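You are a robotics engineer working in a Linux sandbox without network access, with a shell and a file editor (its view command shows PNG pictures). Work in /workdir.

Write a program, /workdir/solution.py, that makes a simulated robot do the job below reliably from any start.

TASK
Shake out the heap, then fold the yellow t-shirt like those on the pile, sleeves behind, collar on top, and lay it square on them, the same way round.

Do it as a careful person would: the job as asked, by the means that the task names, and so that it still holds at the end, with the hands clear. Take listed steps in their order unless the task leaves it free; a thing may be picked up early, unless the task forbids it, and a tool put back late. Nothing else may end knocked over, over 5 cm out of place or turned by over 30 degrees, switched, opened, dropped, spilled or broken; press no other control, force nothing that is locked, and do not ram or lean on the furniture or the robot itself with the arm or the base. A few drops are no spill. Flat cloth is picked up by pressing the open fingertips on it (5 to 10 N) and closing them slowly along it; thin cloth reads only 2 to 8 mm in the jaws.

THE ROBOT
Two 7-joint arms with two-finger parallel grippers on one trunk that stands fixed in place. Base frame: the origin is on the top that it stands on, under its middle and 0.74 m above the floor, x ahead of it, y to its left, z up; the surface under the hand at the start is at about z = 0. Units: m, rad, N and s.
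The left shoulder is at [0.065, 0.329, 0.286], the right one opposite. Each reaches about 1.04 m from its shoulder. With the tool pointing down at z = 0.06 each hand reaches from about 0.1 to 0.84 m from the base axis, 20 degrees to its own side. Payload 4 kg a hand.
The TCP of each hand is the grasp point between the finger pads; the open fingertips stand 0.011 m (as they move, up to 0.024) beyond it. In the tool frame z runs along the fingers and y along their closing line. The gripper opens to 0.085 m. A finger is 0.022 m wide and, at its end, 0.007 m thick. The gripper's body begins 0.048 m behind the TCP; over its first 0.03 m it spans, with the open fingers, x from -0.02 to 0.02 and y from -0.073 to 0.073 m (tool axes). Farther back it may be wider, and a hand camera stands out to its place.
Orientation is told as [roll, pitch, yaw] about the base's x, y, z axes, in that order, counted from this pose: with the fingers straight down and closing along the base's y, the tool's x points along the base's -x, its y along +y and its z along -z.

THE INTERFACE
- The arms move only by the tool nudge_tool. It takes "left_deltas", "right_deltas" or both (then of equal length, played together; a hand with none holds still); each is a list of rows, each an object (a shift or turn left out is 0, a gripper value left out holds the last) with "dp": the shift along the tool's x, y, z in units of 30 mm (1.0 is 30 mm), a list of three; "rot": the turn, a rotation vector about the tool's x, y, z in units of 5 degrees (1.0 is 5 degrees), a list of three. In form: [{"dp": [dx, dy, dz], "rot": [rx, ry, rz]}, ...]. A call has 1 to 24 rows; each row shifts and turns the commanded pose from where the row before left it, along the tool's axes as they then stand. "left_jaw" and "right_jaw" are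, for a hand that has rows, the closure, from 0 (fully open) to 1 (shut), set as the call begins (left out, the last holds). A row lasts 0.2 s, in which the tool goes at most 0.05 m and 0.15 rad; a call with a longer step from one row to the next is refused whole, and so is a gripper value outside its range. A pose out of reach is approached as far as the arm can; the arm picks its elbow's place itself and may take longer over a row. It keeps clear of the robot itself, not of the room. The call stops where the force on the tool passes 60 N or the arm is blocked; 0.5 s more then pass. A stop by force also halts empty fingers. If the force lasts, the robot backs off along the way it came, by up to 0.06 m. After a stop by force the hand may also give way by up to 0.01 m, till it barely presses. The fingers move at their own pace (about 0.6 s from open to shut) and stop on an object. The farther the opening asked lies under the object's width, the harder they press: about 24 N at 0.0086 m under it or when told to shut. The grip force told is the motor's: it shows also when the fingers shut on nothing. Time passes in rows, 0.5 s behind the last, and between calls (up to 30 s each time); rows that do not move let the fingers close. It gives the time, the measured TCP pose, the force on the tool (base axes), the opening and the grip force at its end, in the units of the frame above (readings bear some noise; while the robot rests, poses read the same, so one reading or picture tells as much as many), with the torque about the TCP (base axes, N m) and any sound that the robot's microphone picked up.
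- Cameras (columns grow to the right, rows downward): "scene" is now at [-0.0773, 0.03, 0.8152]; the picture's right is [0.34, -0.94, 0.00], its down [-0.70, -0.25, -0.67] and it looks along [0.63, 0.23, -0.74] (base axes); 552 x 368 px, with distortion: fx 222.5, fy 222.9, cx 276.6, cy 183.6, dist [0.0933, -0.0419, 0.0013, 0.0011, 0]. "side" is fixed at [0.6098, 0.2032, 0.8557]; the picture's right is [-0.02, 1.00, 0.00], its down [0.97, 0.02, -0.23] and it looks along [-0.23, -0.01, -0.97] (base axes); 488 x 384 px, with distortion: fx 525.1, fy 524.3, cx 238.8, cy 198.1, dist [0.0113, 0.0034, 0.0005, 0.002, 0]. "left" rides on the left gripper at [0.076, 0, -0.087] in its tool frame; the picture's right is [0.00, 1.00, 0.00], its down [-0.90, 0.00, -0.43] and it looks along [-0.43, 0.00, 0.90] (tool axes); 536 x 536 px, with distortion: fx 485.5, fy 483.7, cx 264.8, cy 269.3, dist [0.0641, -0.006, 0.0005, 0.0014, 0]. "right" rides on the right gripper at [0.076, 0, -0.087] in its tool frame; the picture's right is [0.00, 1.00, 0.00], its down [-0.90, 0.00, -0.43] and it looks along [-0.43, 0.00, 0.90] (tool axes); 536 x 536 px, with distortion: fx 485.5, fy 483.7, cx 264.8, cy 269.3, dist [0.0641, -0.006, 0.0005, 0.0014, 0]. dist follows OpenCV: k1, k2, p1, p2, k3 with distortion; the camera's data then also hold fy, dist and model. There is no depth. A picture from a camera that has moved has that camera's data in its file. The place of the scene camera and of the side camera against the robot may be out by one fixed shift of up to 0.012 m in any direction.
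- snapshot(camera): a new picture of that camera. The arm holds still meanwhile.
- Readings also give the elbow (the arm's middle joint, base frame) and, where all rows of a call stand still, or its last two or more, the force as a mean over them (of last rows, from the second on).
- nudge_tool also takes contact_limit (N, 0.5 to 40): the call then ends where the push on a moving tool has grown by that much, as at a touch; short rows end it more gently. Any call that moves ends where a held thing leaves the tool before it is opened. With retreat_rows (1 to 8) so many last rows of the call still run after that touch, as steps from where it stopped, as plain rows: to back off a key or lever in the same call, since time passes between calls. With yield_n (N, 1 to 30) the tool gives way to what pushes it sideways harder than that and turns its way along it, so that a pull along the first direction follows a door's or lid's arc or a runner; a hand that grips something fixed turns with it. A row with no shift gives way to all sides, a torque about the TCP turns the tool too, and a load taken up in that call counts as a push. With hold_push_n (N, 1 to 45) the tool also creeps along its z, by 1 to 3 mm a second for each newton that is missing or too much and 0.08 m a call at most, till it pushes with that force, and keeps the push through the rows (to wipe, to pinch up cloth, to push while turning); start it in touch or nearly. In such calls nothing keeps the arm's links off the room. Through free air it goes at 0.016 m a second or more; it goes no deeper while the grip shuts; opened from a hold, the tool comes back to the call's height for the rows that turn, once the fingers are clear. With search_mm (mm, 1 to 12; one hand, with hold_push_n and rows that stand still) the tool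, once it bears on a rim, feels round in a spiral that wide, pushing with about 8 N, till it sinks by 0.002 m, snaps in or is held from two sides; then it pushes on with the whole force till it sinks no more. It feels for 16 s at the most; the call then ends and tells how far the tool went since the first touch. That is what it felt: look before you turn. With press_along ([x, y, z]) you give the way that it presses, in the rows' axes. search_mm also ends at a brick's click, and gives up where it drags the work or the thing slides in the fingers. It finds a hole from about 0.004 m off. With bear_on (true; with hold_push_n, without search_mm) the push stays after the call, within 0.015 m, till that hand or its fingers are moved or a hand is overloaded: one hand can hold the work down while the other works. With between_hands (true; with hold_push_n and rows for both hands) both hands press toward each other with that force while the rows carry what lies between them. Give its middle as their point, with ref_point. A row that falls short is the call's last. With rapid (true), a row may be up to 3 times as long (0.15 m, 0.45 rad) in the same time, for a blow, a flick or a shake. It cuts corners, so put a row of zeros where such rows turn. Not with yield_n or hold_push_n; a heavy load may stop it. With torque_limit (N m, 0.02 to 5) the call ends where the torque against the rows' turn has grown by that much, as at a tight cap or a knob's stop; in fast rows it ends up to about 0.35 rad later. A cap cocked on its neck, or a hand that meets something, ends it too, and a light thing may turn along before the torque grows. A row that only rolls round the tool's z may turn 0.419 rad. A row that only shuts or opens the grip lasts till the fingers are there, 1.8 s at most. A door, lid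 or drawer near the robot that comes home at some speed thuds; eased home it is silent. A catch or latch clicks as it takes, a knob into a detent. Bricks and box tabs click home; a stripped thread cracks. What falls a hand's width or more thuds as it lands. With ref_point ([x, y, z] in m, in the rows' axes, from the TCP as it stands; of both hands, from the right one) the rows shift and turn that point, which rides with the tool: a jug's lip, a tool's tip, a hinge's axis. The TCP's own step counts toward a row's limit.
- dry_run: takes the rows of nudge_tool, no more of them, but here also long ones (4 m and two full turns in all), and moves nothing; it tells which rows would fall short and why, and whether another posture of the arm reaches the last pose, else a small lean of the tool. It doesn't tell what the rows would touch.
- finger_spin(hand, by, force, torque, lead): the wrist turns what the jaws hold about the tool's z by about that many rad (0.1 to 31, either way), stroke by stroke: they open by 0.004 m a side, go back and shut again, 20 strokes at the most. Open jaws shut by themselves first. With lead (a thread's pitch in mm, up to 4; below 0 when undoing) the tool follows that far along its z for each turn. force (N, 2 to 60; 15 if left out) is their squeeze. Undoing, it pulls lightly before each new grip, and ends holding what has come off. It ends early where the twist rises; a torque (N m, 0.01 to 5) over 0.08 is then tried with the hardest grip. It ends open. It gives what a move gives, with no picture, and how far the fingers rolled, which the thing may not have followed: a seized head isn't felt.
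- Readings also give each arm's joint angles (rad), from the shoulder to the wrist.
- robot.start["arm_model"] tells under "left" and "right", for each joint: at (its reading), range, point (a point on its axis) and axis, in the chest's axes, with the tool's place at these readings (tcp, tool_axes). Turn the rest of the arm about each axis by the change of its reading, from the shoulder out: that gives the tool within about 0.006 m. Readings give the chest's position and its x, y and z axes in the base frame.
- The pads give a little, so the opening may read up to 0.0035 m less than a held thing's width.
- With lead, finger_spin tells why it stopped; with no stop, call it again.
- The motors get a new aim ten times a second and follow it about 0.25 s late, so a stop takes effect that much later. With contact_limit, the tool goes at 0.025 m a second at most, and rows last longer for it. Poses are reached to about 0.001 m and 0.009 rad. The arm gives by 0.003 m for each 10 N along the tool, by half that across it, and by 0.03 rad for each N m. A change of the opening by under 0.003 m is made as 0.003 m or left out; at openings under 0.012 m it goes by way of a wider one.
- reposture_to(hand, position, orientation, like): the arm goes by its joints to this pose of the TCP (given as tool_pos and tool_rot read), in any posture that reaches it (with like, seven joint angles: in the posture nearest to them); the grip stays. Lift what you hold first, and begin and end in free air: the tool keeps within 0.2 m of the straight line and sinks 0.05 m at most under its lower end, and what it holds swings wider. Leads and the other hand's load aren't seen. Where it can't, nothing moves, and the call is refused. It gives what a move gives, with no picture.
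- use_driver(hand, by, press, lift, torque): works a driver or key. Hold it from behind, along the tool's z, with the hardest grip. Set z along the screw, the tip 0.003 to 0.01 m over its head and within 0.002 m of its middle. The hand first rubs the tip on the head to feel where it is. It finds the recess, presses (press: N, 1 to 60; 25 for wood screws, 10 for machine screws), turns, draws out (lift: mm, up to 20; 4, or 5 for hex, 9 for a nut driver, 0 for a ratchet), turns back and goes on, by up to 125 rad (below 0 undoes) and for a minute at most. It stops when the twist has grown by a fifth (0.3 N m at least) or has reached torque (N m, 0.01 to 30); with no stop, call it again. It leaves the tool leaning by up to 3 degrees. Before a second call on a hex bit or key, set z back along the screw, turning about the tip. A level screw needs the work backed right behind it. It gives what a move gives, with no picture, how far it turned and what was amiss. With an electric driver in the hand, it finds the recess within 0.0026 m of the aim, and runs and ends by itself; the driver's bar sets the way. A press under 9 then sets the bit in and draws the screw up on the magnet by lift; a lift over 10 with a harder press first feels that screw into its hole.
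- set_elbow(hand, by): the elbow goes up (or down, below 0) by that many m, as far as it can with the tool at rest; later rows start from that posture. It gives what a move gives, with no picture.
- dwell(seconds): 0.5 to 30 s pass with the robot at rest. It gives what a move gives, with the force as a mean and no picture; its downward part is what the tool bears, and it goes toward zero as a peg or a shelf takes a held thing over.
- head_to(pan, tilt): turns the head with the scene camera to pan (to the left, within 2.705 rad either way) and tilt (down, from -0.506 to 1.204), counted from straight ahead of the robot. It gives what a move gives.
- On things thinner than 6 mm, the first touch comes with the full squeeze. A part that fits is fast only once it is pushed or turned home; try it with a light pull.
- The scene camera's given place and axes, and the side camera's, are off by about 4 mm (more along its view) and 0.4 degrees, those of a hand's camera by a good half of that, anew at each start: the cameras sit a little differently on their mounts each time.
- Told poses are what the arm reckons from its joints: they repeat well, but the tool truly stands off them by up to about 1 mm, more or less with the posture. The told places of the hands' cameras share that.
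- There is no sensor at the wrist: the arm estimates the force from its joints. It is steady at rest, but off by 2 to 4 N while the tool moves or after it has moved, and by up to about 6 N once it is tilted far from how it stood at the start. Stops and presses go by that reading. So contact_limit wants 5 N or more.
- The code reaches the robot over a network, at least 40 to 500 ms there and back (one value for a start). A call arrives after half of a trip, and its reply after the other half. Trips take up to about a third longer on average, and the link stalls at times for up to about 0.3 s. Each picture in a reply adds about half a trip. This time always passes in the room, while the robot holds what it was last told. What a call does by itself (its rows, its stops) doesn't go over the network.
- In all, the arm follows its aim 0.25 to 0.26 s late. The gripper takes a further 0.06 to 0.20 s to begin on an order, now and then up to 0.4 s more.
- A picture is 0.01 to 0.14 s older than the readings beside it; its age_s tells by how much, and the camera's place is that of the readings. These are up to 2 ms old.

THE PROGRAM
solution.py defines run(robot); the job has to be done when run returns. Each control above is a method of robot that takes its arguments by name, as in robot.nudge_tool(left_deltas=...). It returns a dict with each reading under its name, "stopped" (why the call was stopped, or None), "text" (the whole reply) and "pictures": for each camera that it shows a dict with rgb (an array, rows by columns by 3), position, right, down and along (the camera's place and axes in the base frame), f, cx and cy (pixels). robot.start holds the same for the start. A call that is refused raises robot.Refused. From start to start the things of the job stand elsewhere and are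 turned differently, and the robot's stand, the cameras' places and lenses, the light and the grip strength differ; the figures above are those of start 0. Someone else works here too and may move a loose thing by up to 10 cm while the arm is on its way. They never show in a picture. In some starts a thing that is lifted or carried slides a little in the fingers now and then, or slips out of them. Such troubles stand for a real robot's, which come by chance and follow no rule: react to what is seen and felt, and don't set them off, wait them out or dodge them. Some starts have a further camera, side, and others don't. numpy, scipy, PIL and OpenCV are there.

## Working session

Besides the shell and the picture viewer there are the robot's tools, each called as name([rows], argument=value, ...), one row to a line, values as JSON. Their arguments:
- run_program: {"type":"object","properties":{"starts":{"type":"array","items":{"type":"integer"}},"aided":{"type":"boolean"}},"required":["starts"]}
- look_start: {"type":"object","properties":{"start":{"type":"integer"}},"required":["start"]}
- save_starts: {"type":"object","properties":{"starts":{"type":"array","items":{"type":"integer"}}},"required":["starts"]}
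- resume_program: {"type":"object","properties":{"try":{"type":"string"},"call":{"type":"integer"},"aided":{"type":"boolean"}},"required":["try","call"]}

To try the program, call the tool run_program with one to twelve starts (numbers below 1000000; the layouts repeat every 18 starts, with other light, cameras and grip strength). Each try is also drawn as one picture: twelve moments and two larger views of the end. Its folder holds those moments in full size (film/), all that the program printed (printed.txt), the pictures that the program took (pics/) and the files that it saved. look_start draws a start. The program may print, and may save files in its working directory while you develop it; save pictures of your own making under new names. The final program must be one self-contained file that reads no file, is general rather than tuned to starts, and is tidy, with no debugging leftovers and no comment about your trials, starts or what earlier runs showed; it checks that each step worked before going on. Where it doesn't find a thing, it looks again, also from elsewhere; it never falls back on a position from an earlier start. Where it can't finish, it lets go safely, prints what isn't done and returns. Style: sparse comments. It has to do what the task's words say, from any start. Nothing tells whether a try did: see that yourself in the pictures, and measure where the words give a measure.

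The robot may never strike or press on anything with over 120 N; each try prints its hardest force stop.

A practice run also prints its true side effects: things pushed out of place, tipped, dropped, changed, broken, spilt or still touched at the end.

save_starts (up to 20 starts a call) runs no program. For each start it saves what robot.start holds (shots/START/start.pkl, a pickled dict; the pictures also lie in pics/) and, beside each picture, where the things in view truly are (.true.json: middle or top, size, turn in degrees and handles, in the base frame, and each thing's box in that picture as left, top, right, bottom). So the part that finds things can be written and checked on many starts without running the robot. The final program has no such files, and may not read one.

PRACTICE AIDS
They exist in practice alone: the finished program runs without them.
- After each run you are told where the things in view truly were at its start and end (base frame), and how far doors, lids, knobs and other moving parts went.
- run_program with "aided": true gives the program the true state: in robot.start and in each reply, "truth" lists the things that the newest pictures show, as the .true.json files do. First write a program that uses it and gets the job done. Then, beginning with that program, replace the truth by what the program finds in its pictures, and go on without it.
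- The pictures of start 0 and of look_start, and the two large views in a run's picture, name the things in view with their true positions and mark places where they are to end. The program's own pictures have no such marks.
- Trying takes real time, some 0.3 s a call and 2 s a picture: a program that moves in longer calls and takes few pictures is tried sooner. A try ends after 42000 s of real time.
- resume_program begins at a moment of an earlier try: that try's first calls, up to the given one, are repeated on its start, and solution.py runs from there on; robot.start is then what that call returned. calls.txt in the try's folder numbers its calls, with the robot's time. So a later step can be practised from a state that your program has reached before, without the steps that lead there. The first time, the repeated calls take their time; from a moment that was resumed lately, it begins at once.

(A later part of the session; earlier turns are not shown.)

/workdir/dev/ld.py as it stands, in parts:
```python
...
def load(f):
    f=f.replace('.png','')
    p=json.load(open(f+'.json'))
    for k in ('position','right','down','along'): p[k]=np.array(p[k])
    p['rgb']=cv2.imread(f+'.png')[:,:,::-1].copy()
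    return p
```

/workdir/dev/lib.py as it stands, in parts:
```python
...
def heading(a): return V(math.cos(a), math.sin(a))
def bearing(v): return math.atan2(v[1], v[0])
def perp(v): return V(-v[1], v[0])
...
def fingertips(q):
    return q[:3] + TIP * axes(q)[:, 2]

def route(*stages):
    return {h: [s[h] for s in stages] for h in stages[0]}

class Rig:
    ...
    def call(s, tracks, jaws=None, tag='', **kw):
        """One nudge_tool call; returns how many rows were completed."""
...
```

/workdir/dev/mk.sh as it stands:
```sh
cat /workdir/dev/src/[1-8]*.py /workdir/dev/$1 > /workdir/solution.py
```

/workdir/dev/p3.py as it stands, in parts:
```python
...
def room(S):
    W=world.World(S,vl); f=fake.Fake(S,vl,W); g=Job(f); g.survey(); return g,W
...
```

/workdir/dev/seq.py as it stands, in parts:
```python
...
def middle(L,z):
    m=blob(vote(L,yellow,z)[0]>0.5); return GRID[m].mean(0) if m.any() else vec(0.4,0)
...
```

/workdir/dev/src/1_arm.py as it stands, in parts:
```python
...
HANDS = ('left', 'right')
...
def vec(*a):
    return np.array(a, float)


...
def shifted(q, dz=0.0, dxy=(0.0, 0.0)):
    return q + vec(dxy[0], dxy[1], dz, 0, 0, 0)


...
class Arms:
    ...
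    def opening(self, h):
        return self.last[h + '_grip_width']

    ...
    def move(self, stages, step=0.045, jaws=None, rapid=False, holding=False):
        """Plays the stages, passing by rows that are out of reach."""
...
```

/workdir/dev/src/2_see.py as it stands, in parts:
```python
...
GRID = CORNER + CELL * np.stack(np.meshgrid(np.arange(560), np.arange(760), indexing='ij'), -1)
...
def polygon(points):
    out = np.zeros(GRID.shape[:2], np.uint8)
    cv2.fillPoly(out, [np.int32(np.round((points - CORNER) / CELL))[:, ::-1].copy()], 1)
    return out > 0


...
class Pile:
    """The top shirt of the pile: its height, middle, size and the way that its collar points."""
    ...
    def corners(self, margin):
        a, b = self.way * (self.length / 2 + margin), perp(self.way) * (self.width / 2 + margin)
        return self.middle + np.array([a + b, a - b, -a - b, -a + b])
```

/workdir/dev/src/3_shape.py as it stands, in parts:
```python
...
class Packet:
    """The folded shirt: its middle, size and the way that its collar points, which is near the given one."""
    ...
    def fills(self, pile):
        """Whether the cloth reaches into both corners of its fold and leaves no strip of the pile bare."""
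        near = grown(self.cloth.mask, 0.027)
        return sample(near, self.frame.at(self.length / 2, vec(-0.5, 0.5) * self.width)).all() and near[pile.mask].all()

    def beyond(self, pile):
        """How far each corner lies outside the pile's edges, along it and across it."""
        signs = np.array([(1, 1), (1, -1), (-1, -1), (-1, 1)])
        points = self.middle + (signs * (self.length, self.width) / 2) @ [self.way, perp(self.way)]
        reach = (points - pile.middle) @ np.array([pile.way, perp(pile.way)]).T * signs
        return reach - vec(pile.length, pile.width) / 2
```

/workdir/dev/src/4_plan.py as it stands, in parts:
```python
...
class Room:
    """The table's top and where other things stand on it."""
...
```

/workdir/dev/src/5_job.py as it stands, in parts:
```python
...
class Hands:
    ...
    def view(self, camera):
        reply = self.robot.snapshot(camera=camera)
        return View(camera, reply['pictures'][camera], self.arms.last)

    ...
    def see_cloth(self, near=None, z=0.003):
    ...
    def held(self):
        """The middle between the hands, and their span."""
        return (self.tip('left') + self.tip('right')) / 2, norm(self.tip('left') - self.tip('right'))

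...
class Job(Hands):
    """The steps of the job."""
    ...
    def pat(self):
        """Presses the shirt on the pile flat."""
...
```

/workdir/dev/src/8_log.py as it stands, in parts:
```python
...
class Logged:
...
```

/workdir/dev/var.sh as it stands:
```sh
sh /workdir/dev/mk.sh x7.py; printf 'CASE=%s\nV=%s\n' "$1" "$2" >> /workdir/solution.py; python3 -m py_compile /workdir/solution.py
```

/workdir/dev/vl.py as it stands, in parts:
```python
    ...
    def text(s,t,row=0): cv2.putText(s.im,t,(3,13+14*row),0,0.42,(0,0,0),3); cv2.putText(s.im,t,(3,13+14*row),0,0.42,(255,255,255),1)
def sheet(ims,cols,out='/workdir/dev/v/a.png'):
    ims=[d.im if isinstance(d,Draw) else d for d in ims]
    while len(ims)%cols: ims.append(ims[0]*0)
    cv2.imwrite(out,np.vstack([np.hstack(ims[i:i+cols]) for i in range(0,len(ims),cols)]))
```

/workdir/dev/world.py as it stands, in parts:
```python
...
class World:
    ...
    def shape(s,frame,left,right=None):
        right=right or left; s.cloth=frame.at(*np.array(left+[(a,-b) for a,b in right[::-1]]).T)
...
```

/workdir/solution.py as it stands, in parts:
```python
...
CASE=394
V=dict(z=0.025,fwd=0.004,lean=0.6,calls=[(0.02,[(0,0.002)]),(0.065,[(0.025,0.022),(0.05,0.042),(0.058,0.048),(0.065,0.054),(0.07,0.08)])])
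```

View /workdir/runs/020_start394/film.png

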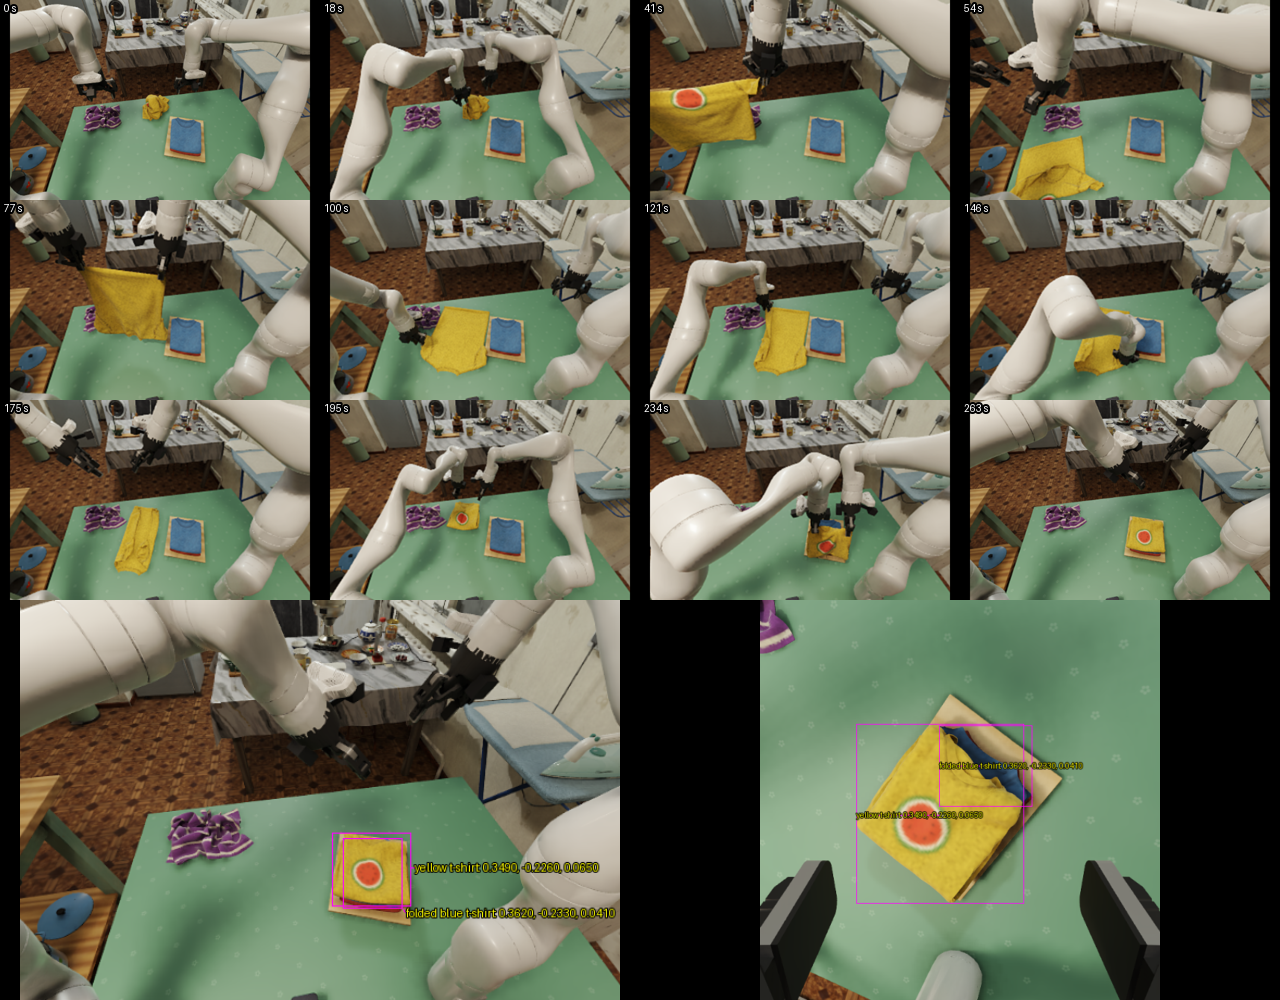

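```bash
cd /workdir; cat runs/020_start394/log.txt | cut -c1-170; find runs -name '*.png' | grep -v film.png | wc -l; find runs -name '*.png' | grep -v film.png | head -20; ls shots/0 shots/0/pics; cat dev/t1.py | head -40
```

```text
1 [238.7|90] nudge  11
      l [0.4246, -0.1737, 0.1078] [258, -19, -3] F[0.5, -0.8, -0.2] w0.0088 q[0.93, 1.09, 0.38, 0.77, -0.58, 1.56, -2.0]
      r [0.3825, -0.3164, 0.1051] [-288, -32, 11] F[-0.5, -0.3, 0.1] w0.0091 q[0.27, 0.79, 0.57, 1.7, -0.42, 1.4, -1.39]
2 snap left
3 snap right
4 [240.8|143] nudge  1
      l [0.4238, -0.1739, 0.109] [258, -19, -3] F[1.1, -0.1, -0.5] w0.02 q[0.93, 1.09, 0.37, 0.78, -0.58, 1.56, -1.99]
      r [0.3823, -0.3164, 0.1071] [-288, -33, 11] F[-0.2, -2.1, -0.9] w0.0203 q[0.27, 0.79, 0.57, 1.7, -0.42, 1.41, -1.39]
5 snap left
6 snap right
7 [243.4|183] nudge  5 left hand out of reach, approached as far as the arm can: row 3 (row 3: joint 4 at its end (1 is at the shoulder); short by 0.008 m and 0.0 rad)
      l [0.4726, -0.1895, 0.1506] [258, -19, -3] F[0.1, -0.7, -0.3] w0.0656 q[0.78, 1.34, 0.35, 0.02, -0.63, 1.97, -2.22]
      r [0.4376, -0.3353, 0.1538] [-288, -33, 11] F[-0.4, -1.9, -1.5] w0.0648 q[0.21, 0.81, 0.58, 1.44, -0.39, 1.63, -1.43]
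8 snap left
9 snap right
10 [246.5|198] nudge pat 8
      l [0.4337, -0.203, 0.0956] [258, 0, 0] F[1.1, -0.7, -1.0] w0.0504 q[1.14, 1.03, 0.49, 0.92, -0.44, 1.27, -2.1]
      r [0.3985, -0.3116, 0.0962] [-288, 0, 7] F[2.0, -1.0, 0.4] w0.0499 q[0.36, 0.46, 0.56, 2.18, -0.59, 0.68, -1.24]
11 [248.0|224] nudge pat 4
      l [0.4339, -0.2031, 0.0851] [258, 0, 0] F[0.2, -1.4, 2.0] w0.0509 q[1.14, 1.04, 0.49, 0.93, -0.44, 1.25, -2.1]
      r [0.3987, -0.3113, 0.0909] [-288, 0, 7] F[0.4, -1.0, 2.4] w0.0499 q[0.35, 0.47, 0.55, 2.18, -0.61, 0.66, -1.23]
12 [249.5|243] nudge pat 3
      l [0.4348, -0.202, 0.152] [258, 0, 0] F[1.2, -0.1, -1.0] w0.0504 q[1.13, 0.98, 0.5, 0.84, -0.41, 1.4, -2.13]
      r [0.3991, -0.3121, 0.1534] [-288, 0, 7] F[0.8, -0.8, -2.9] w0.0499 q[0.45, 0.33, 0.65, 2.1, -0.44, 0.84, -1.4]
13 [251.9|263] nudge pat 5
      l [0.3677, -0.1797, 0.0973] [258, 0, 0] F[0.3, -0.7, 0.1] w0.0504 q[1.26, 0.9, 0.48, 1.22, -0.41, 1.12, -2.12]
      r [0.3323, -0.2889, 0.099] [-288, 0, 7] F[0.8, -1.7, 0.5] w0.0499 q[0.45, 0.34, 0.55, 2.38, -0.58, 0.56, -1.3]
14 [253.4|290] nudge pat 4
      l [0.368, -0.18, 0.0887] [258, 0, 0] F[0.4, -0.8, -0.9] w0.0504 q[1.26, 0.91, 0.48, 1.23, -0.42, 1.1, -2.12]
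      r [0.3324, -0.2886, 0.0924] [-288, 0, 7] F[0.1, -1.5, 0.1] w0.0499 q[0.43, 0.36, 0.53, 2.38, -0.61, 0.54, -1.26]
15 [255.6|318] nudge pat 3
      l [0.3674, -0.1805, 0.1498] [258, 0, 0] F[0.8, -0.8, -0.6] w0.0504 q[1.26, 0.84, 0.5, 1.16, -0.38, 1.24, -2.14]
      r [0.332, -0.2896, 0.1525] [-288, 0, 7] F[-0.1, -0.6, -1.5] w0.0499 q[0.57, 0.18, 0.66, 2.3, -0.35, 0.74, -1.54]
16 [258.7|324] nudge see_cloth/look/travel 8
      l [0.3439, -0.129, 0.4658] [119, 13, -32] F[-1.2, -0.6, -3.0] w0.0851 q[0.1, 0.29, -1.14, 1.35, 0.27, 1.06, -0.14]
      r [0.4441, -0.3307, 0.4795] [-164, 11, 17] F[-1.4, -0.3, 0.3] w0.0848 q[0.14, 0.06, 0.47, 1.31, -0.38, 1.67, 0.54]
17 [262.4|331] repos see_cloth/look/unwind/reposture 0
      l [0.3446, -0.1285, 0.4645] [119, 12, -32] F[0.2, -0.2, -3.5] w0.0851 q[0.86, 0.14, -0.07, 1.38, -0.16, 1.06, 0.17]
      r [0.4439, -0.3305, 0.4791] [-165, 11, 17] F[-1.9, -0.4, -0.1] w0.0848 q[0.15, 0.06, 0.47, 1.31, -0.38, 1.67, 0.53]
18 snap left
19 snap right
0
shots/0:
pics
start.pkl

shots/0/pics:
000_left.json
000_left.png
000_left.true.json
000_right.json
000_right.png
000_right.true.json
000_scene.json
000_scene.png
000_scene.true.json
000_side.json
000_side.png
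000_side.true.json
import sys,os,time; sys.path.insert(0,'/workdir'); sys.path.insert(0,'/workdir/dev')
import importlib, fake, world
for S in map(int,sys.argv[1:]):
    d=f'/tmp/f_start{S}'; os.makedirs(d,exist_ok=True); os.chdir(d); t0=time.time()
    import solution as m; importlib.reload(m)
    W=world.World(S,m); world.hook(m,W); f=fake.Fake(S,m,W)
    m.run(f); print(S,'layout',S%18,'sim %.0f s, cpu %.0f s'%(f.t,time.time()-t0),'unwinds',os.popen('grep -c look/unwind log.txt; grep -c pinch/unwind log.txt; grep -c raise_elbows log.txt; grep -c -E "DONE|AGAIN" log.txt').read().split(),('\n'+os.popen('grep -E "WARN|REFUSED|TROUBLE|missed" log.txt | grep -v forced | cut -c1-150').read()).rstrip())
```

```bash
cd /workdir/dev; cat col.py cf.py; ls ../runs/*/log.txt | wc -l; ls ../runs/*/log.txt | tail -45 | tr '\n' ' '
```

```text
# packet on the table, pinch depth, and how the collar end came to lie
from chk import *
from multiprocessing import Pool
def one(run):
    S=int(run.split('start')[-1]); T=truepile(S); Ls=pairs(run); out=[]
    for a,b,qs,tips in hang(run):
        if not(tips[0][2]>0.2 and norm(tips[0][:2]-T.middle)<0.17): continue
        n=int(os.path.basename(a)[:3]); bef=[L for L in Ls if L[0].n<n]; aft=[L for L in Ls if L[0].n>n]
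        if not aft: continue
        try:
            P=[Pile(x) for x in bef[::-1][1:3]if area(vote(x,blue,0.044)[0]>0.4)>0.028][0]
            C0=Cloth(bef[-1],ALL,0.015); mo=GRID[opened(vote(bef[-1],red,0.015)[0]>0.4,0.004)&C0.mask].mean(0); w=unit(C0.middle-mo)
            ax=long_axis(C0.outline); w=max((ax,-ax,perp(ax),-perp(ax)),key=lambda v:v@w); K0=Packet(C0,w)
            C=Cloth(aft[0],ALL,P.top+0.015); K=Packet(C,P.way)
        except Exception as e: continue
        hg=tips[0][2]-P.top-0.035; e=K0.frame.ends(C0,[0.07,-0.07],-0.16)[0]
        D=cv2.distanceTransform((~C.mask).astype(np.uint8),cv2.DIST_L2,5)*CELL; s=Frame(P.middle,P.way).local(GRID)[0]
        pos=(K.middle-P.middle)@P.way
        out.append((K0.length-hg,run[8:],'L0 %.0f hang %.0f in %.0f from shoulder %.0f %.0f | L %.0f dL %+.0f collar at %+.0f fold at %+.0f bare %.0f turn %+.1f'%(K0.length*1e3,hg*1e3,(K0.length-hg)*1e3,*((K0.length/2-hg-e)*1e3),K.length*1e3,(K.length-K0.length)*1e3,(pos+K.length/2-P.length/2)*1e3,(K.length/2-pos-P.length/2)*1e3,(D*P.mask)[s<0].max()*1e3,math.degrees(wrap(bearing(K.way)-bearing(P.way))))))
    return out
if __name__=='__main__':
    R=sum(Pool(2).map(one,sorted(glob.glob('../runs/01[45689]_start*'))),[])
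    for r in sorted(R)[::-1]: print(*r[1:])
# cross fold: where the fingertips pinched (strip frame), and the overshoot of the top layer
from chk import *
from multiprocessing import Pool
def pose(h,f):
    j=json.load(open(f[:-3]+'json')); r,d,al=(np.array(j[k]) for k in ('right','down','along')); x=unit(-0.903*d-0.43*al); z=unit(-0.43*d+0.903*al)
    R=np.stack([x,np.cross(z,x),z],-1); return to_pose(h,np.array(j['position'])-R@CAMERA,R)
def low(run):
    fs=[f for f in sorted(glob.glob(run+'/pics/*.png')) if '/000_' not in f and 'scene' not in f]; out=[]
    for a,b in zip(fs,fs[1:]):
        if a.endswith('left.png') and b.endswith('right.png'):
            qs=[pose(h,f) for h,f in zip(HANDS,(a,b))]; tips=[fingertips(q) for q in qs]
            if all(0.07<t[2]<0.105 for t in tips) and 0.1<norm(tips[0]-tips[1])<0.2: out.append((int(os.path.basename(a)[:3]),qs,tips))
    return out
def one(run):
    Ls=pairs(run); out=[]
    for n,qs,tips in low(run):
        bef=[L for L in Ls if L[0].n<n][-1]; aft=[L for L in Ls if L[0].n>n]
        try:
            C=Cloth(bef,ALL)
            if not(0.06<C.area<0.09) or C.motif>0.001: continue
            mid=(tips[0]+tips[1])[:2]/2; way=unit(C.middle-mid); f=Frame(C.middle+way*0.21,way).fitted(C,(FOLDED_SIDE,FOLDED_SIDE))
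            C1=Cloth(aft[1],ALL,0.015); K=Packet(C1,f.way)
            if C1.motif<0.001: continue
        except Exception as e: continue
        st=[f.local(fingertips(shifted(q,0,slide(q[3],f.way,0.043)))[:2]) for q in qs]
        e=f.ends(C,[0.054,-0.054,0.0]); s=f.local(K.middle)[0]; fold=s+K.length/2; col=s-K.length/2
        sh=f.ends(C,[x[1] for x in st])[1]
        out.append((col,run[8:],'tips s %.0f %.0f t %.0f %.0f edge %.0f %.0f collar %.0f %.0f hem %.0f | fold %.0f collar at %.0f  turn %+.1f yaw off %+.0f %+.0f'%(st[0][0]*1e3,st[1][0]*1e3,st[0][1]*1e3,st[1][1]*1e3,*sh*1e3,*e[1][:2]*1e3,e[0].mean()*1e3,fold*1e3,col*1e3,math.degrees(wrap(bearing(K.way)-bearing(f.way))),*[math.degrees(wrap(2*(q[3]-bearing(perp(f.way))))/2) for q in qs]),[np.mean([x[0] for x in st]),e[1][:2].mean(),fold,col]))
    return out
if __name__=='__main__':
    R=sum(Pool(2).map(one,sorted(glob.glob('../runs/01[45689]_start*'))),[])
    for r in sorted(R): print(*r[1:3])
    X=np.array([r[3] for r in R]); print(X.mean(0),X.std(0)); print(np.corrcoef(X.T).round(2)); print(np.polyfit(X[:,0],X[:,3],1),np.polyfit(X[:,0],X[:,2],1))
113
../runs/013_start283/log.txt ../runs/013_start284/log.txt ../runs/013_start286/log.txt ../runs/013_start287/log.txt ../runs/013_start288/log.txt ../runs/013_start300/log.txt ../runs/013_start302/log.txt ../runs/014_start306/log.txt ../runs/014_start307/log.txt ../runs/014_start308/log.txt ../runs/014_start309/log.txt ../runs/014_start310/log.txt ../runs/014_start312/log.txt ../runs/014_start313/log.txt ../runs/014_start314/log.txt ../runs/014_start315/log.txt ../runs/014_start320/log.txt ../runs/014_start322/log.txt ../runs/014_start323/log.txt ../runs/015_start325/log.txt ../runs/015_start327/log.txt ../runs/015_start328/log.txt ../runs/015_start329/log.txt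 ../runs/015_start330/log.txt ../runs/015_start332/log.txt ../runs/015_start334/log.txt ../runs/015_start335/log.txt ../runs/015_start336/log.txt ../runs/015_start337/log.txt ../runs/015_start338/log.txt ../runs/015_start339/log.txt ../runs/016_start342/log.txt ../runs/016_start343/log.txt ../runs/016_start344/log.txt ../runs/016_start345/log.txt ../runs/016_start347/log.txt ../runs/016_start349/log.txt ../runs/016_start350/log.txt ../runs/016_start351/log.txt ../runs/016_start352/log.txt ../runs/016_start356/log.txt ../runs/016_start358/log.txt ../runs/016_start359/log.txt ../runs/017_start356/log.txt ../runs/020_start394/log.txt 
```

```bash
cd /workdir/dev; grep -h -m1 truth ../runs/*/log.txt | tail -3; python3 - <<'E'
import json
for t in json.load(open('/workdir/shots/0/pics/000_scene.true.json')) if 1 else []:
    print(t)
E
ls -la . | head -100
```

```text
   truth [0.596, 0.236, 0.032] [[0.518, 0.221, 0.001], [0.588, 0.239, 0.001], [0.659, 0.146, 0.001], [0.53, 0.305, 0.001]] [0.682, 0.226, 0.005] 0.21 0.111 C [[0.7, 0.207, 0.002], [0.511, 0.325, 0.003], [0.488, 0.272, 0.004], [0.66, 0.127, 0.008]]
   truth [0.619, 0.149, 0.032] [[0.54, 0.149, 0.001], [0.613, 0.153, 0.001], [0.664, 0.048, 0.001], [0.568, 0.229, 0.001]] [0.702, 0.122, 0.005] 0.21 0.111 C [[0.716, 0.1, 0.002], [0.553, 0.252, 0.003], [0.521, 0.205, 0.004], [0.661, 0.029, 0.008]]
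   truth [0.479, 0.248, 0.032] [[0.402, 0.228, 0.001], [0.472, 0.25, 0.001], [0.546, 0.16, 0.001], [0.411, 0.313, 0.001]] [0.566, 0.241, 0.005] 0.2 0.111 C [[0.585, 0.223, 0.002], [0.391, 0.332, 0.003], [0.37, 0.278, 0.004], [0.548, 0.141, 0.008]]
time_s
things
total 476
drwxr-xr-x  6 agent agent  4096 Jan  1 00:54 .
drwxr-xr-x  8 agent agent  4096 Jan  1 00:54 ..
-rw-r--r--  1 agent agent   192 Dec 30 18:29 all.sh
-rw-r--r--  1 agent agent   271 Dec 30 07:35 both.sh
-rw-r--r--  1 agent agent  1774 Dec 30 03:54 c1.py
-rw-r--r--  1 agent agent  1028 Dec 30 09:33 c2.py
-rw-r--r--  1 agent agent  2370 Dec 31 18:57 cf.py
-rw-r--r--  1 agent agent  1722 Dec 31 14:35 chk.py
-rw-r--r--  1 agent agent  1069 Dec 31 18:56 cl.py
-rw-r--r--  1 agent agent  1705 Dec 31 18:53 col.py
-rw-r--r--  1 agent agent   825 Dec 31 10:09 cr.py
-rw-r--r--  1 agent agent  1165 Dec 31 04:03 cr2.py
-rw-r--r--  1 agent agent   604 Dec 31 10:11 cr3.py
-rw-r--r--  1 agent agent  7149 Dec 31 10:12 e.py
-rw-r--r--  1 agent agent  1558 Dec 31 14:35 e_new.py
-rw-r--r--  1 agent agent   289 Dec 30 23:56 ed.py
-rw-r--r--  1 agent agent  1128 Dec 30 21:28 ends.py
-rw-r--r--  1 agent agent  4672 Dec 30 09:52 fake.py
-rw-r--r--  1 agent agent  2170 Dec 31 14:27 fe.py
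-rw-r--r--  1 agent agent  1481 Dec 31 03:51 fl.py
-rw-r--r--  1 agent agent   667 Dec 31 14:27 fs.py
-rw-r--r--  1 agent agent  1019 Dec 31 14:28 fs2.py
-rw-r--r--  1 agent agent   778 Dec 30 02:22 geo.py
-rw-r--r--  1 agent agent  1527 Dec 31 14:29 hd.py
-rw-r--r--  1 agent agent  1041 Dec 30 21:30 hg.py
-rw-r--r--  1 agent agent  2587 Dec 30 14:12 hm.py
-rw-r--r--  1 agent agent   796 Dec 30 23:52 hp.py
-rw-r--r--  1 agent agent  1254 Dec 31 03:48 hs.py
-rw-r--r--  1 agent agent   707 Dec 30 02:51 kin.py
-rw-r--r--  1 agent agent   256 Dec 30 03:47 lay.py
-rw-r--r--  1 agent agent   235 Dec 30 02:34 ld.py
-rw-r--r--  1 agent agent  1031 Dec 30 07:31 lg.py
-rw-r--r--  1 agent agent  9932 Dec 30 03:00 lib.py
-rw-r--r--  1 agent agent  9997 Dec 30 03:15 load.txt
-rw-r--r--  1 agent agent   770 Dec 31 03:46 mf.py
-rw-r--r--  1 agent agent   569 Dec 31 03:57 mf2.py
-rw-r--r--  1 agent agent    70 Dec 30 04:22 mk.sh
-rw-r--r--  1 agent agent   667 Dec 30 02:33 mont.py
-rw-r--r--  1 agent agent   752 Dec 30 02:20 mont0.py
-rw-r--r--  1 agent agent   682 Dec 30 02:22 mont1.py
-rw-r--r--  1 agent agent   334 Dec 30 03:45 o1.py
drwxr-xr-x 13 agent agent  4096 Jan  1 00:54 old
-rw-r--r--  1 agent agent  4055 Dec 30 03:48 p1.py
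-rw-r--r--  1 agent agent   674 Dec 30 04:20 p2.py
-rw-r--r--  1 agent agent  1186 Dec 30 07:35 p3.py
-rw-r--r--  1 agent agent   675 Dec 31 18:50 p387.py
-rw-r--r--  1 agent agent  1012 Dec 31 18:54 p390.py
-rw-r--r--  1 agent agent   895 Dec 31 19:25 p390b.py
-rw-r--r--  1 agent agent   677 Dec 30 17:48 p4.py
-rw-r--r--  1 agent agent  2388 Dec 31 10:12 p5.py
-rw-r--r--  1 agent agent   969 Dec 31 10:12 p6.py
-rw-r--r--  1 agent agent   732 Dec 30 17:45 pw.py
-rw-r--r--  1 agent agent  1014 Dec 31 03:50 pz.py
-rw-r--r--  1 agent agent   726 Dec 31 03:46 r334.py
-rw-r--r--  1 agent agent   695 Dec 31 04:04 rd.py
-rw-r--r--  1 agent agent  1197 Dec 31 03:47 rot.py
-rw-r--r--  1 agent agent   962 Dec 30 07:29 seq.py
-rw-r--r--  1 agent agent  1060 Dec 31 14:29 sh2.py
-rw-r--r--  1 agent agent   971 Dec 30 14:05 sq.py
drwxr-xr-x  2 agent agent  4096 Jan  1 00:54 src
-rw-r--r--  1 agent agent   747 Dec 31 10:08 sv.py
-rw-r--r--  1 agent agent   690 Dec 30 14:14 t1.py
-rw-r--r--  1 agent agent  1334 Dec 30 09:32 t2.py
-rw-r--r--  1 agent agent   513 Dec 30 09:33 t3.py
-rw-r--r--  1 agent agent   847 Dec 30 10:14 t4.py
-rw-r--r--  1 agent agent  1804 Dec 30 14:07 t5.py
-rw-r--r--  1 agent agent  1136 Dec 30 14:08 t6.py
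-rw-r--r--  1 agent agent   872 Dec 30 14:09 t7.py
-rw-r--r--  1 agent agent  1197 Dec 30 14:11 t8.py
-rw-r--r--  1 agent agent  1487 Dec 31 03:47 t9.py
-rw-r--r--  1 agent agent   671 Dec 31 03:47 th.py
drwxr-xr-x  2 agent agent  4096 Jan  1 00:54 toy
-rw-r--r--  1 agent agent  1040 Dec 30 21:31 tr.py
drwxr-xr-x  2 agent agent  4096 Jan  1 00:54 v
-rw-r--r--  1 agent agent  1052 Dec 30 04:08 v1.py
-rw-r--r--  1 agent agent   954 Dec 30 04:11 v2.py
-rw-r--r--  1 agent agent   274 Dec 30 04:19 v3.py
-rw-r--r--  1 agent agent   701 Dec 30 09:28 v4.py
-rw-r--r--  1 agent agent   536 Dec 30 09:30 v5.py
-rw-r--r--  1 agent agent   508 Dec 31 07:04 var.py
-rw-r--r--  1 agent agent   132 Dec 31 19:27 var.sh
-rw-r--r--  1 agent agent  2349 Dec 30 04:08 vl.py
-rw-r--r--  1 agent agent 82307 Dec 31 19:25 wb.pkl
-rw-r--r--  1 agent agent  2238 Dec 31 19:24 wb.py
-rw-r--r--  1 agent agent  3722 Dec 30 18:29 world.py
-rw-r--r--  1 agent agent   584 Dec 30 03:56 x1.py
-rw-r--r--  1 agent agent  4610 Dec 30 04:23 x2.py
-rw-r--r--  1 agent agent  2546 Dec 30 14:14 x3.py
-rw-r--r--  1 agent agent  2585 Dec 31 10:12 x4.py
-rw-r--r--  1 agent agent  3198 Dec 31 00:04 x5.py
-rw-r--r--  1 agent agent   902 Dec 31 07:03 x6.py
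-rw-r--r--  1 agent agent  1642 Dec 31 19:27 x7.py
```

```bash
cd /workdir/runs; python3 - <<'E'
import glob,re
for f in sorted(glob.glob('01[3-6]_*/log.txt')):
    L=open(f).read().split('\n'); out=[]
    for i,l in enumerate(L):
        if l.startswith('# packet'): out.append(' '.join(l.split('size')[1].split()[:2])+(' '+l.split('beyond')[1] if 'beyond' in l else ''))
        if 'pinch_packet/pinch' in l or ('carry_packet/pinch' in l):
            w=[re.search(r' w([\d.]+)',L[i+k]).group(1) for k in (1,2) if ' w' in L[i+k]]
            if w and (not out or not out[-1].startswith('G')): out.append('G'+w[0])
            elif w and float(w[0])<0.02: out.append('w'+'/'.join(w))
    print(f[:12],' | '.join(out)[:200])
E
grep -n "packet\|truth" 016_start342/log.txt | tail -12 | cut -c1-250
```

```text
013_start270 0.229 0.189   | G0.0653 | w0.0091/0.0091 | 0.233 0.203  [[4, 10], [10, 9], [3, 16], [9, 3]]
013_start273 0.226 0.188   | G0.0672 | w0.008/0.0084 | 0.222 0.190  [[-8, 9], [8, -3], [-9, 16], [7, -10]]
013_start274 0.214 0.187   | G0.0484 | w0.0039/0.0075 | 0.219 0.187   | G0.0543 | w0.0052/0.0081 | 0.221 0.188   | G0.0572 | w0.0039/0.0083 | 0.234 0.187  [[0, 6], [25, -6], [-11, 26], [14, -26]]
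013_start278 0.216 0.184   | G0.0573 | w0.0071/0.0087 | 0.233 0.174  [[2, -20], [1, 7], [13, 5], [12, -19]]
013_start282 0.232 0.187   | G0.0661 | w0.0076/0.0084 | 0.223 0.190  [[-5, 11], [23, -7], [-18, 25], [9, -21]]
013_start283 0.227 0.186   | G0.0652 | w0.0084/0.0084 | 0.225 0.190  [[-1, 8], [8, -3], [0, 7], [8, -2]]
013_start284 0.233 0.216   | G0.0705 | w0.0081/0.0104 | 0.236 0.210  [[7, 15], [6, 13], [10, 12], [9, 16]]
013_start286 0.221 0.181   | G0.0484 | w0.0053/0.0084 | 0.216 0.180   | G0.0521 | w0.0065/0.0081 | 0.240 0.203  [[7, 29], [14, -11], [9, -2], [16, 20]]
013_start287 0.233 0.182   | G0.07 | w0.0071/0.0082 | 0.236 0.194  [[-12, 5], [13, -1], [0, 30], [25, -26]]
013_start288 0.221 0.216   | G0.0644 | w0.0088/0.0096 | 0.205 0.211  [[-8, 18], [1, 6], [-17, 14], [-8, 9]]
013_start300 0.227 0.184   | G0.0704 | w0.0067/0.008 | 0.215 0.185  [[3, 1], [3, 2], [-3, 2], [-3, 1]]
013_start302 0.208 0.196   | G0.0532 | w0.0065/0.0091 | 0.202 0.192  [[12, -4], [1, 14], [-13, 2], [-25, 8]]
014_start306 0.224 0.191   | G0.0559 | w0.0076/0.0072 | 0.222 0.197  [[0, 7], [2, 2], [3, 5], [5, 5]]
014_start307 0.226 0.191   | G0.0667 | w0.0087/0.0053 | 0.225 0.189   | G0.0592 | w0.0084/0.0059 | 0.211 0.190  [[-15, 11], [7, -3], [-15, 21], [7, -13]]
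014_start308 0.224 0.201   | G0.05 | w0.0089/0.0081 | 0.219 0.200  [[-2, 8], [-5, 9], [1, 6], [-2, 11]]
014_start309 0.216 0.188   | G0.0484 | w0.0076/0.0097 | 0.208 0.192  [[1, 5], [13, 7], [-22, 20], [-9, -9]]
014_start310 0.223 0.204   | G0.0634 | w0.008/0.0093 | 0.214 0.202  [[-2, 9], [10, 9], [-12, 22], [1, -3]]
014_start312 0.226 0.192   | G0.0627 | w0.008/0.0093 | 0.218 0.194  [[-4, 3], [10, 5], [-7, 20], [6, -12]]
014_start313 0.228 0.189   | G0.0704 | w0.0088/0.0088 | 0.222 0.191  [[-1, 4], [5, 1], [1, 8], [7, -2]]
014_start314 0.223 0.194   | G0.0644 | w0.0099/0.0099 | 0.204 0.195  [[-26, 6], [-12, -2], [-8, 13], [6, -8]]
014_start315 0.225 0.197   | G0.0572 | w0.0073/0.0065 | 0.218 0.198  [[6, 4], [4, 12], [-3, 10], [-5, 6]]
014_start320 0.237 0.196   | G0.07 | w0.0088/0.0076 | 0.212 0.232  [[-11, 43], [0, 8], [-8, 18], [3, 32]]
014_start322 0.222 0.197   | G0.0487 | w0.0079/0.0067 | 0.214 0.196  [[1, 7], [2, 6], [-5, 8], [-3, 5]]
014_start323 0.222 0.196   | G0.062 | w0.0079/0.0092 | 0.222 0.198  [[6, 3], [-1, 8], [6, 0], [-2, 12]]
015_start325 0.225 0.186   | G0.0524 | w0.0084/0.0072 | 0.205 0.191   | G0.0643 | w0.0112/0.0084 | 0.197 0.190   | G0.0612 | w0.0116/0.01 | 0.194 0.189   | G0.0643 | w0.0136/0.0108 | 0.192 0.187  
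015_start327 0.215 0.197   | G0.0512 | w0.0088/0.0088 | 0.219 0.196  [[-1, 10], [5, -1], [-5, 6], [1, 3]]
015_start328 0.219 0.201   | G0.0561 | w0.0071/0.008 | 0.214 0.195  [[9, -4], [-12, 16], [9, -8], [-12, 19]]
015_start329 0.207 0.205   | G0.0483 | w0.0081/0.0073 | 0.220 0.209   | G0.064 | w0.0105/0.0089 | 0.208 0.207   | G0.0605 | w0.0105/0.0105 | 0.202 0.205   | G0.0624 | w0.0105/0.0105 | 0.193 0.207  
015_start330 0.212 0.193   | G0.05 | w0.0085/0.0075 | 0.212 0.193  [[5, 5], [6, 2], [-9, 3], [-8, 4]]
015_start332 0.212 0.196   | G0.0505 | w0.0049/0.0084 | G0.0399 | 0.224 0.194   | G0.0642 | w0.0084/0.0099 | 0.224 0.199  [[7, 7], [10, 4], [-3, 7], [0, 4]]
015_start334 
015_start335 0.213 0.187   | G0.0484 | w0.0104/0.0076 | 0.212 0.191  [[17, 4], [16, -1], [-22, -2], [-23, 5]]
015_start336 0.226 0.199   | G0.0524 | w0.0047/0.008 | G0.0395 | 0.225 0.202   | G0.0593 | w0.0068/0.0076 | 0.220 0.202  [[3, 15], [12, 2], [-7, 12], [2, 5]]
015_start337 0.218 0.189   | G0.048 | w0.007/0.0082 | 0.217 0.193  [[9, -10], [-11, 17], [7, -5], [-13, 12]]
015_start338 0.220 0.198   | G0.0569 | w0.0101/0.0065 | 0.226 0.203  [[14, 9], [4, 11], [4, 0], [-6, 20]]
015_start339 0.213 0.198   | G0.0493 | w0.0054/0.0071 | 0.214 0.195  [[9, -3], [-6, 10], [3, -6], [-12, 13]]
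016_start342 0.224 0.198   | G0.0564 | w0.0071/0.0088 | 0.220 0.203  [[-6, 16], [7, 1], [-2, 16], [11, 2]]
016_start343 0.217 0.198   | G0.0504 | w0.0071/0.0069 | 0.219 0.200  [[-4, 11], [3, 3], [-4, 11], [3, 4]]
016_start344 0.225 0.201   | G0.0583 | w0.0097/0.0068 | 0.220 0.204  [[0, 10], [-10, 11], [8, 1], [-2, 20]]
016_start345 0.228 0.186   | G0.0713 | w0.008/0.008 | 0.220 0.187  [[-1, 7], [11, -2], [-7, 12], [5, -7]]
016_start347 0.226 0.189   | G0.0704 | w0.0076/0.0088 | 0.208 0.196  [[-12, 9], [4, 1], [-10, 17], [6, -8]]
016_start349 0.224 0.185   | G0.0692 | w0.0085/0.0087 | 0.213 0.183  [[0, 3], [1, -4], [-2, -2], [0, 0]]
016_start350 0.216 0.187   | G0.052 | w0.0073/0.0099 | 0.217 0.190  [[1, 3], [6, 1], [-5, 6], [0, -2]]
016_start351 0.226 0.188   | G0.0712 | w0.0105/0.0105 | 0.227 0.189  [[12, -1], [6, 8], [5, 0], [-1, 7]]
016_start352 0.217 0.190   | G0.0541 | w0.0087/0.008 | 0.212 0.185  [[11, -2], [-1, 1], [-6, -13], [-18, 12]]
016_start356 0.217 0.183   | G0.0532 | w0.0115/0.0095 | 0.202 0.186  [[2, -1], [-9, 5], [-11, -6], [-21, 10]]
016_start358 0.221 0.194   | G0.062 | w0.0072/0.0076 | 0.216 0.201  [[1, 5], [3, 11], [-4, 13], [-2, 3]]
016_start359 0.222 0.189   | G0.0599 | w0.0087/0.0084 | 0.228 0.186  [[10, 0], [8, 2], [5, -1], [3, 2]]
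251:100 [210.9|4330] set_e stack/stack/attempt/attempt/logged/carry_packet/pinch_packet/pinch/pinch/raise_elbows 0 right hand out of reach, approached as far as the arm can: row 1
256:103 [214.0|4402] nudge stack/stack/attempt/attempt/logged/carry_packet/pinch_packet/pinch/pinch 4
259:104 [215.7|4467] nudge stack/stack/attempt/attempt/logged/carry_packet/pinch_packet/pinch/pinch 5
262:105 [218.6|4707] nudge stack/stack/attempt/attempt/logged/carry_packet/pinch_packet/pinch/pinch 4
265:106 [220.7|4824] nudge stack/stack/attempt/attempt/logged/carry_packet 6
268:107 [226.0|5182] nudge stack/stack/attempt/attempt/logged/carry_packet/bring_packet 18
271:108 [227.0|5232] set_e stack/stack/attempt/attempt/logged/carry_packet/bring_packet/raise_elbows 0 right hand out of reach, approached as far as the arm can: row 1
276:111 [230.9|5519] nudge stack/stack/attempt/attempt/logged/carry_packet/lay_packet 12
279:112 [233.3|5641] nudge stack/stack/attempt/attempt/logged/carry_packet/lay_packet/let_go 7
300:119 [247.1|5911] nudge stack/stack/see_packet/see_packet/see_cloth/see_cloth/look/travel 8
303:120 [249.9|5921] repos stack/stack/see_packet/see_packet/see_cloth/see_cloth/look/unwind/reposture 0
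308:# packet [ 0.3463 -0.0281] 30.4 size 0.220 0.203 fill 0.87 motif 30 beyond [[-6, 16], [7, 1], [-2, 16], [11, 2]]
```

```bash
cd /workdir/dev; for d in src013 src014 src014b src015 src018 src019; do echo == $d; grep -h -n -E "frame.at\(0\.0[0-9]+, frame.local|fold_over\(ends|inner = |gap = np.clip|, 0.04[0-9], later" old/$d/5_job.py | cut -c1-170; done; for r in 014_start306 015_start325 016_start342; do echo == $r;  grep -h -E "frame.at\(0\.0[0-9]+, frame.local|fold_over\(ends|inner = |gap = np.clip|, 0.04[0-9], later" ../runs/$r/solution.py | cut -c1-170; done
```

```text
== src013
330:        self.fold_over(ends, inward, *SIDE_RELEASE)
411:        inner = max(packet.length / 2 - self.hem_length, edges.max()) + 0.036
412:        gap = np.clip(inner - edges.min() + 0.003, 0.048, 0.07)
== src014
373:        self.pinch({h: (edge, frame.way, 0.3) for h, edge in zip(HANDS, edges)}, 0.043, later, scoop=0.11)
378:        self.fold_over(ends, frame.way, 0.1, (0.04, 0.004))
414:        inner = max(packet.length / 2 - self.hem_length, edges.max()) + 0.036
415:        gap = np.clip(inner - edges.min() + 0.003, 0.048, 0.07)
== src014b
373:        self.pinch({h: (edge, frame.way, 0.3) for h, edge in zip(HANDS, edges)}, 0.043, later, scoop=0.11)
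378:        self.fold_over(ends, frame.way, 0.1, (0.04, 0.004))
414:        inner = max(packet.length / 2 - self.hem_length, edges.max()) + 0.036
415:        gap = np.clip(inner - edges.min() + 0.003, 0.048, 0.07)
== src015
379:        self.pinch({h: (edge, frame.way, 0.3) for h, edge in zip(HANDS, edges)}, 0.043, later, scoop=0.11)
380:        ends = {h: vec(*frame.at(0.032, frame.local(self.tip(h))[1] + SIDE[h] * STRETCH), 0.015) for h in HANDS}
381:        self.fold_over(ends, frame.way, 0.1, (0.04, 0.004))
417:        inner = max(packet.length / 2 - self.hem_length, edges.max()) + 0.038 + 0.006 * misses
418:        gap = np.clip(inner - edges.min() + 0.003, 0.048, 0.064)
== src018
383:        self.pinch({h: (edge, frame.way, 0.3) for h, edge in zip(HANDS, edges)}, 0.043, later, scoop=0.11)
384:        ends = {h: vec(*frame.at(0.0245, frame.local(self.tip(h))[1] + SIDE[h] * STRETCH), 0.015) for h in HANDS}
385:        self.fold_over(ends, frame.way, 0.1, (0.04, 0.004))
419:        inner = max(packet.length / 2 - self.hem_length, edges.max()) + 0.038 + 0.006 * misses
420:        gap = np.clip(inner - edges.min() + 0.003, 0.048, 0.074)
== src019
383:        self.pinch({h: (edge, frame.way, 0.3) for h, edge in zip(HANDS, edges)}, 0.043, later, scoop=0.11)
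384:        ends = {h: vec(*frame.at(0.0245, frame.local(self.tip(h))[1] + SIDE[h] * STRETCH), 0.015) for h in HANDS}
385:        self.fold_over(ends, frame.way, 0.1, (0.04, 0.004))
419:        inner = max(packet.length / 2 - self.hem_length, edges.max()) + 0.038 + 0.006 * misses
420:        gap = np.clip(inner - edges.min() + 0.003, 0.048, 0.074)
== 014_start306
        inner = cv2.distanceTransform(cloth.mask.astype(np.uint8), cv2.DIST_L2, 5)
        self.pinch({h: (edge, frame.way, 0.3) for h, edge in zip(HANDS, edges)}, 0.043, later, scoop=0.11)
        self.fold_over(ends, frame.way, 0.1, (0.04, 0.004))
        inner = max(packet.length / 2 - self.hem_length, edges.max()) + 0.036
        gap = np.clip(inner - edges.min() + 0.003, 0.048, 0.07)
== 015_start325
        inner = cv2.distanceTransform(cloth.mask.astype(np.uint8), cv2.DIST_L2, 5)
        self.pinch({h: (edge, frame.way, 0.3) for h, edge in zip(HANDS, edges)}, 0.043, later, scoop=0.11)
        ends = {h: vec(*frame.at(0.032, frame.local(self.tip(h))[1] + SIDE[h] * STRETCH), 0.015) for h in HANDS}
        self.fold_over(ends, frame.way, 0.1, (0.04, 0.004))
        inner = max(packet.length / 2 - self.hem_length, edges.max()) + 0.038 + 0.006 * misses
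        gap = np.clip(inner - edges.min() + 0.003, 0.048, 0.064)
== 016_start342
        inner = cv2.distanceTransform(cloth.mask.astype(np.uint8), cv2.DIST_L2, 5)
        self.pinch({h: (edge, frame.way, 0.3) for h, edge in zip(HANDS, edges)}, 0.043, later, scoop=0.11)
        ends = {h: vec(*frame.at(0.0245, frame.local(self.tip(h))[1] + SIDE[h] * STRETCH), 0.015) for h in HANDS}
        self.fold_over(ends, frame.way, 0.1, (0.04, 0.004))
        inner = max(packet.length / 2 - self.hem_length, edges.max()) + 0.038 + 0.006 * misses
        gap = np.clip(inner - edges.min() + 0.003, 0.048, 0.074)
```

```bash
cd /workdir/dev; cat var.py; ls -d ../runs/0{0,1}* | sed 's/_start.*//' | uniq -c; cat ../runs/017_start356/printed.txt; tail -12 ../runs/017_start356/solution.py | cut -c1-220; grep -n -A12 "def lay_packet" old/src00[89]/5_job.py old/src013/5_job.py | cut -c1-190
```

```text
VARIANT='''
stops = [(fold + way * (0.013 + k * hang * math.cos(a)), level + z + k * hang * math.sin(a), math.cos(a)) for a, k, z in ((1.54, 1, 0), (1.1, 0.93, 0.008), (0.7, 0.9, 0.008), (0.35, 0.91, 0.008))]
stops.append((fold + way * (hang + 0.008), level + 0.013, 1))
for st in job.route([(m, perp(way), span, z, -0.6 * k * way) for m, z, k in stops]):
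    arms.move([st], 0.03)
    for c in ('left','right','scene'):
        try: job.view(c)
        except Exception as e: pass
job.let_go(way, 0.04)
'''
      1 ../runs/002
      1 ../runs/003
      3 ../runs/004
      3 ../runs/005
     12 ../runs/006
     12 ../runs/007
     12 ../runs/008
     12 ../runs/009
      3 ../runs/010
     12 ../runs/011
     12 ../runs/012
     12 ../runs/013
     12 ../runs/014
     12 ../runs/015
     12 ../runs/016
      1 ../runs/017
     12 ../runs/018
     12 ../runs/019
packet [ 0.2407 -0.0212] 0.9 size 0.204 0.182 fill 0.75 [[8, -1], [4, 2], [-21, -2], [-25, 3]]
    job.cloth=None; job.see_cloth(P.middle,P.top+0.015); K=Packet(job.cloth,way)
    print('packet',K.middle.round(4),'%.1f size %.3f %.3f fill %.2f'%(math.degrees(bearing(K.way)),K.length,K.width,K.fill),(K.beyond(P)*1000).round().astype(int).tolist())
VARIANT='''
stops = [(fold + way * (0.013 + k * hang * math.cos(a)), level + z + k * hang * math.sin(a), math.cos(a)) for a, k, z in ((1.54, 1, 0), (1.1, 0.93, 0.008), (0.7, 0.9, 0.008), (0.35, 0.91, 0.008))]
stops.append((fold + way * (hang + 0.008), level + 0.013, 1))
for st in job.route([(m, perp(way), span, z, -0.6 * k * way) for m, z, k in stops]):
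    arms.move([st], 0.03)
    for c in ('left','right','scene'):
        try: job.view(c)
        except Exception as e: pass
job.let_go(way, 0.04)
'''
old/src013/5_job.py:390:    def lay_packet(self, fold, way, hang, level):
old/src013/5_job.py-391-        """Sets the hanging packet's fold down near its place and draws the collar end down along the way."""
old/src013/5_job.py-392-        line, span, foot = perp(way), self.held()[1], fold + way * 0.016
old/src013/5_job.py-393-        stops = self.turning(self.held()[0], foot, line, span, max(level, self.pile.top) + hang + 0.035)
old/src013/5_job.py-394-        self.arms.move(self.route(stops), 0.035, holding=True)
old/src013/5_job.py-395-        self.arms.raise_elbows()
old/src013/5_job.py-396-        around = norm(GRID - self.pile.middle, axis=-1) < 0.3
old/src013/5_job.py-397-        if level and any(self.misfit(h, self.pile.mask, blue, level, 0.025, around) > 0.0007 for h in (*HANDS, 'scene')):
old/src013/5_job.py-398-            return False
old/src013/5_job.py-399-        stops = [(foot + way * k * hang * math.cos(a), line, span, level + z + k * hang * math.sin(a), -0.6 * math.cos(a) * way)
old/src013/5_job.py-400-                 for a, k, z in ((1.54, 1, 0), (1.1, 0.93, 0.008), (0.7, 0.9, 0.008), (0.35, 0.91, 0.008))]
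old/src013/5_job.py-401-        stops.append((fold + way * (hang + 0.009), line, span + 2 * STRETCH, level + 0.013, -0.6 * way))
old/src013/5_job.py-402-        self.arms.move(self.route(stops), 0.03)
```

```bash
cd /workdir/dev; cat > x7.py <<'E'


def run(robot):
    robot=Logged(robot); job=Job(robot); arms=job.arms
    job.room=Room.__new__(Room); job.room.top=np.ones(GRID.shape[:2],bool); job.room.things=~job.room.top
    P=job.pile=Pile.__new__(Pile); x,y,a,P.top,P.length,P.width={394:(0.3594,-0.2368,-18.4,0.0567,0.214,0.183),380:(0.2938,-0.019,-113.8,0.0483,0.22,0.18),362:(0.2945,-0.0184,-112.7,0.0424,0.225,0.186)}[CASE]
    P.middle,P.way=vec(x,y),heading(math.radians(a)); P.mask=polygon(P.corners(0))
    job.yaws={h:arms.aim[h][3] for h in HANDS}; way=P.way; job.line=perp(way)
    fold,span=job.held(); hang=np.mean([fingertips(arms.aim[h])[2] for h in HANDS])-P.top-0.035; level=P.top
    print('hang %.3f span %.3f'%(hang,span),'openings',[arms.opening(h) for h in HANDS],V)
    def snaps():
        for h in HANDS: job.view(h)
    stops = [(fold + way * k * hang * math.cos(a), level + z + k * hang * math.sin(a), V['lean']*math.cos(a))
             for a, k, z in ((1.54, 1, 0), (1.1, 0.93, 0.008), (0.7, 0.9, 0.008), (0.35, 0.91, 0.008)) if z + k * hang * math.sin(a) > V['z']]
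    stops.append((fold + way * (hang + V['fwd']), level + V['z'], V['lean']))
    arms.move(job.route([(m, perp(way), span, z, -k * way) for m, z, k in stops]), 0.03)
    snaps()
    aims=dict(arms.aim)
    for gap,path in V['calls']:
        rows=[{h:shifted(aims[h],p[1],way*p[0]) for h in HANDS} for p in path]
        arms.call(rows,{h:gap for h in HANDS})
        snaps()
    job.yaws={}
    arms.move([{h:shifted(arms.aim[h],0.06) for h in HANDS}]); snaps()
    job.pat()
    job.cloth=None; job.see_cloth(P.middle,P.top+0.015); K=Packet(job.cloth,way)
    print('packet',K.middle.round(4),'%.1f size %.3f %.3f'%(math.degrees(bearing(K.way)),K.length,K.width),(K.beyond(P)*1000).round().astype(int).tolist(),K.fills(P))
E
cat > rs.py <<'E'
# sheet of a resumed try: left pictures on top, right below
import glob,sys,cv2,numpy as np
rows=[]
for run in sys.argv[1:]:
    d=glob.glob(f'/workdir/runs/{run}*')[0]
    for h in ('left','right'):
        fs=[f for f in sorted(glob.glob(d+f'/pics/*_{h}.png')) if '/000_' not in f]
        fs=fs[-int(__import__('os').environ.get('N',7)):]
        ims=[]
        for f in fs:
            im=cv2.imread(f); im=cv2.resize(im[60:500,48:488] if f!=fs[-1] else im[90:430,98:438],(270,270),interpolation=cv2.INTER_AREA); cv2.putText(im,f.split('/')[-1][:5],(2,14),0,0.5,(0,0,255),1); ims.append(im)
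        rows.append(np.hstack(ims))
W=max(r.shape[1] for r in rows); cv2.imwrite('/workdir/dev/v/a.png',np.vstack([np.pad(r,((0,0),(0,W-r.shape[1]),(0,0))) for r in rows]))
E
sh var.sh 394 "dict(z=0.016,fwd=0.008,lean=-0.1,calls=[(0.03,[(0,0.001)]),(0.055,[(0.005,0.001),(0.01,0.001)]),(0.085,[(0.017,0.001),(0.024,0.001)])])"
```

```text
(no output)
```

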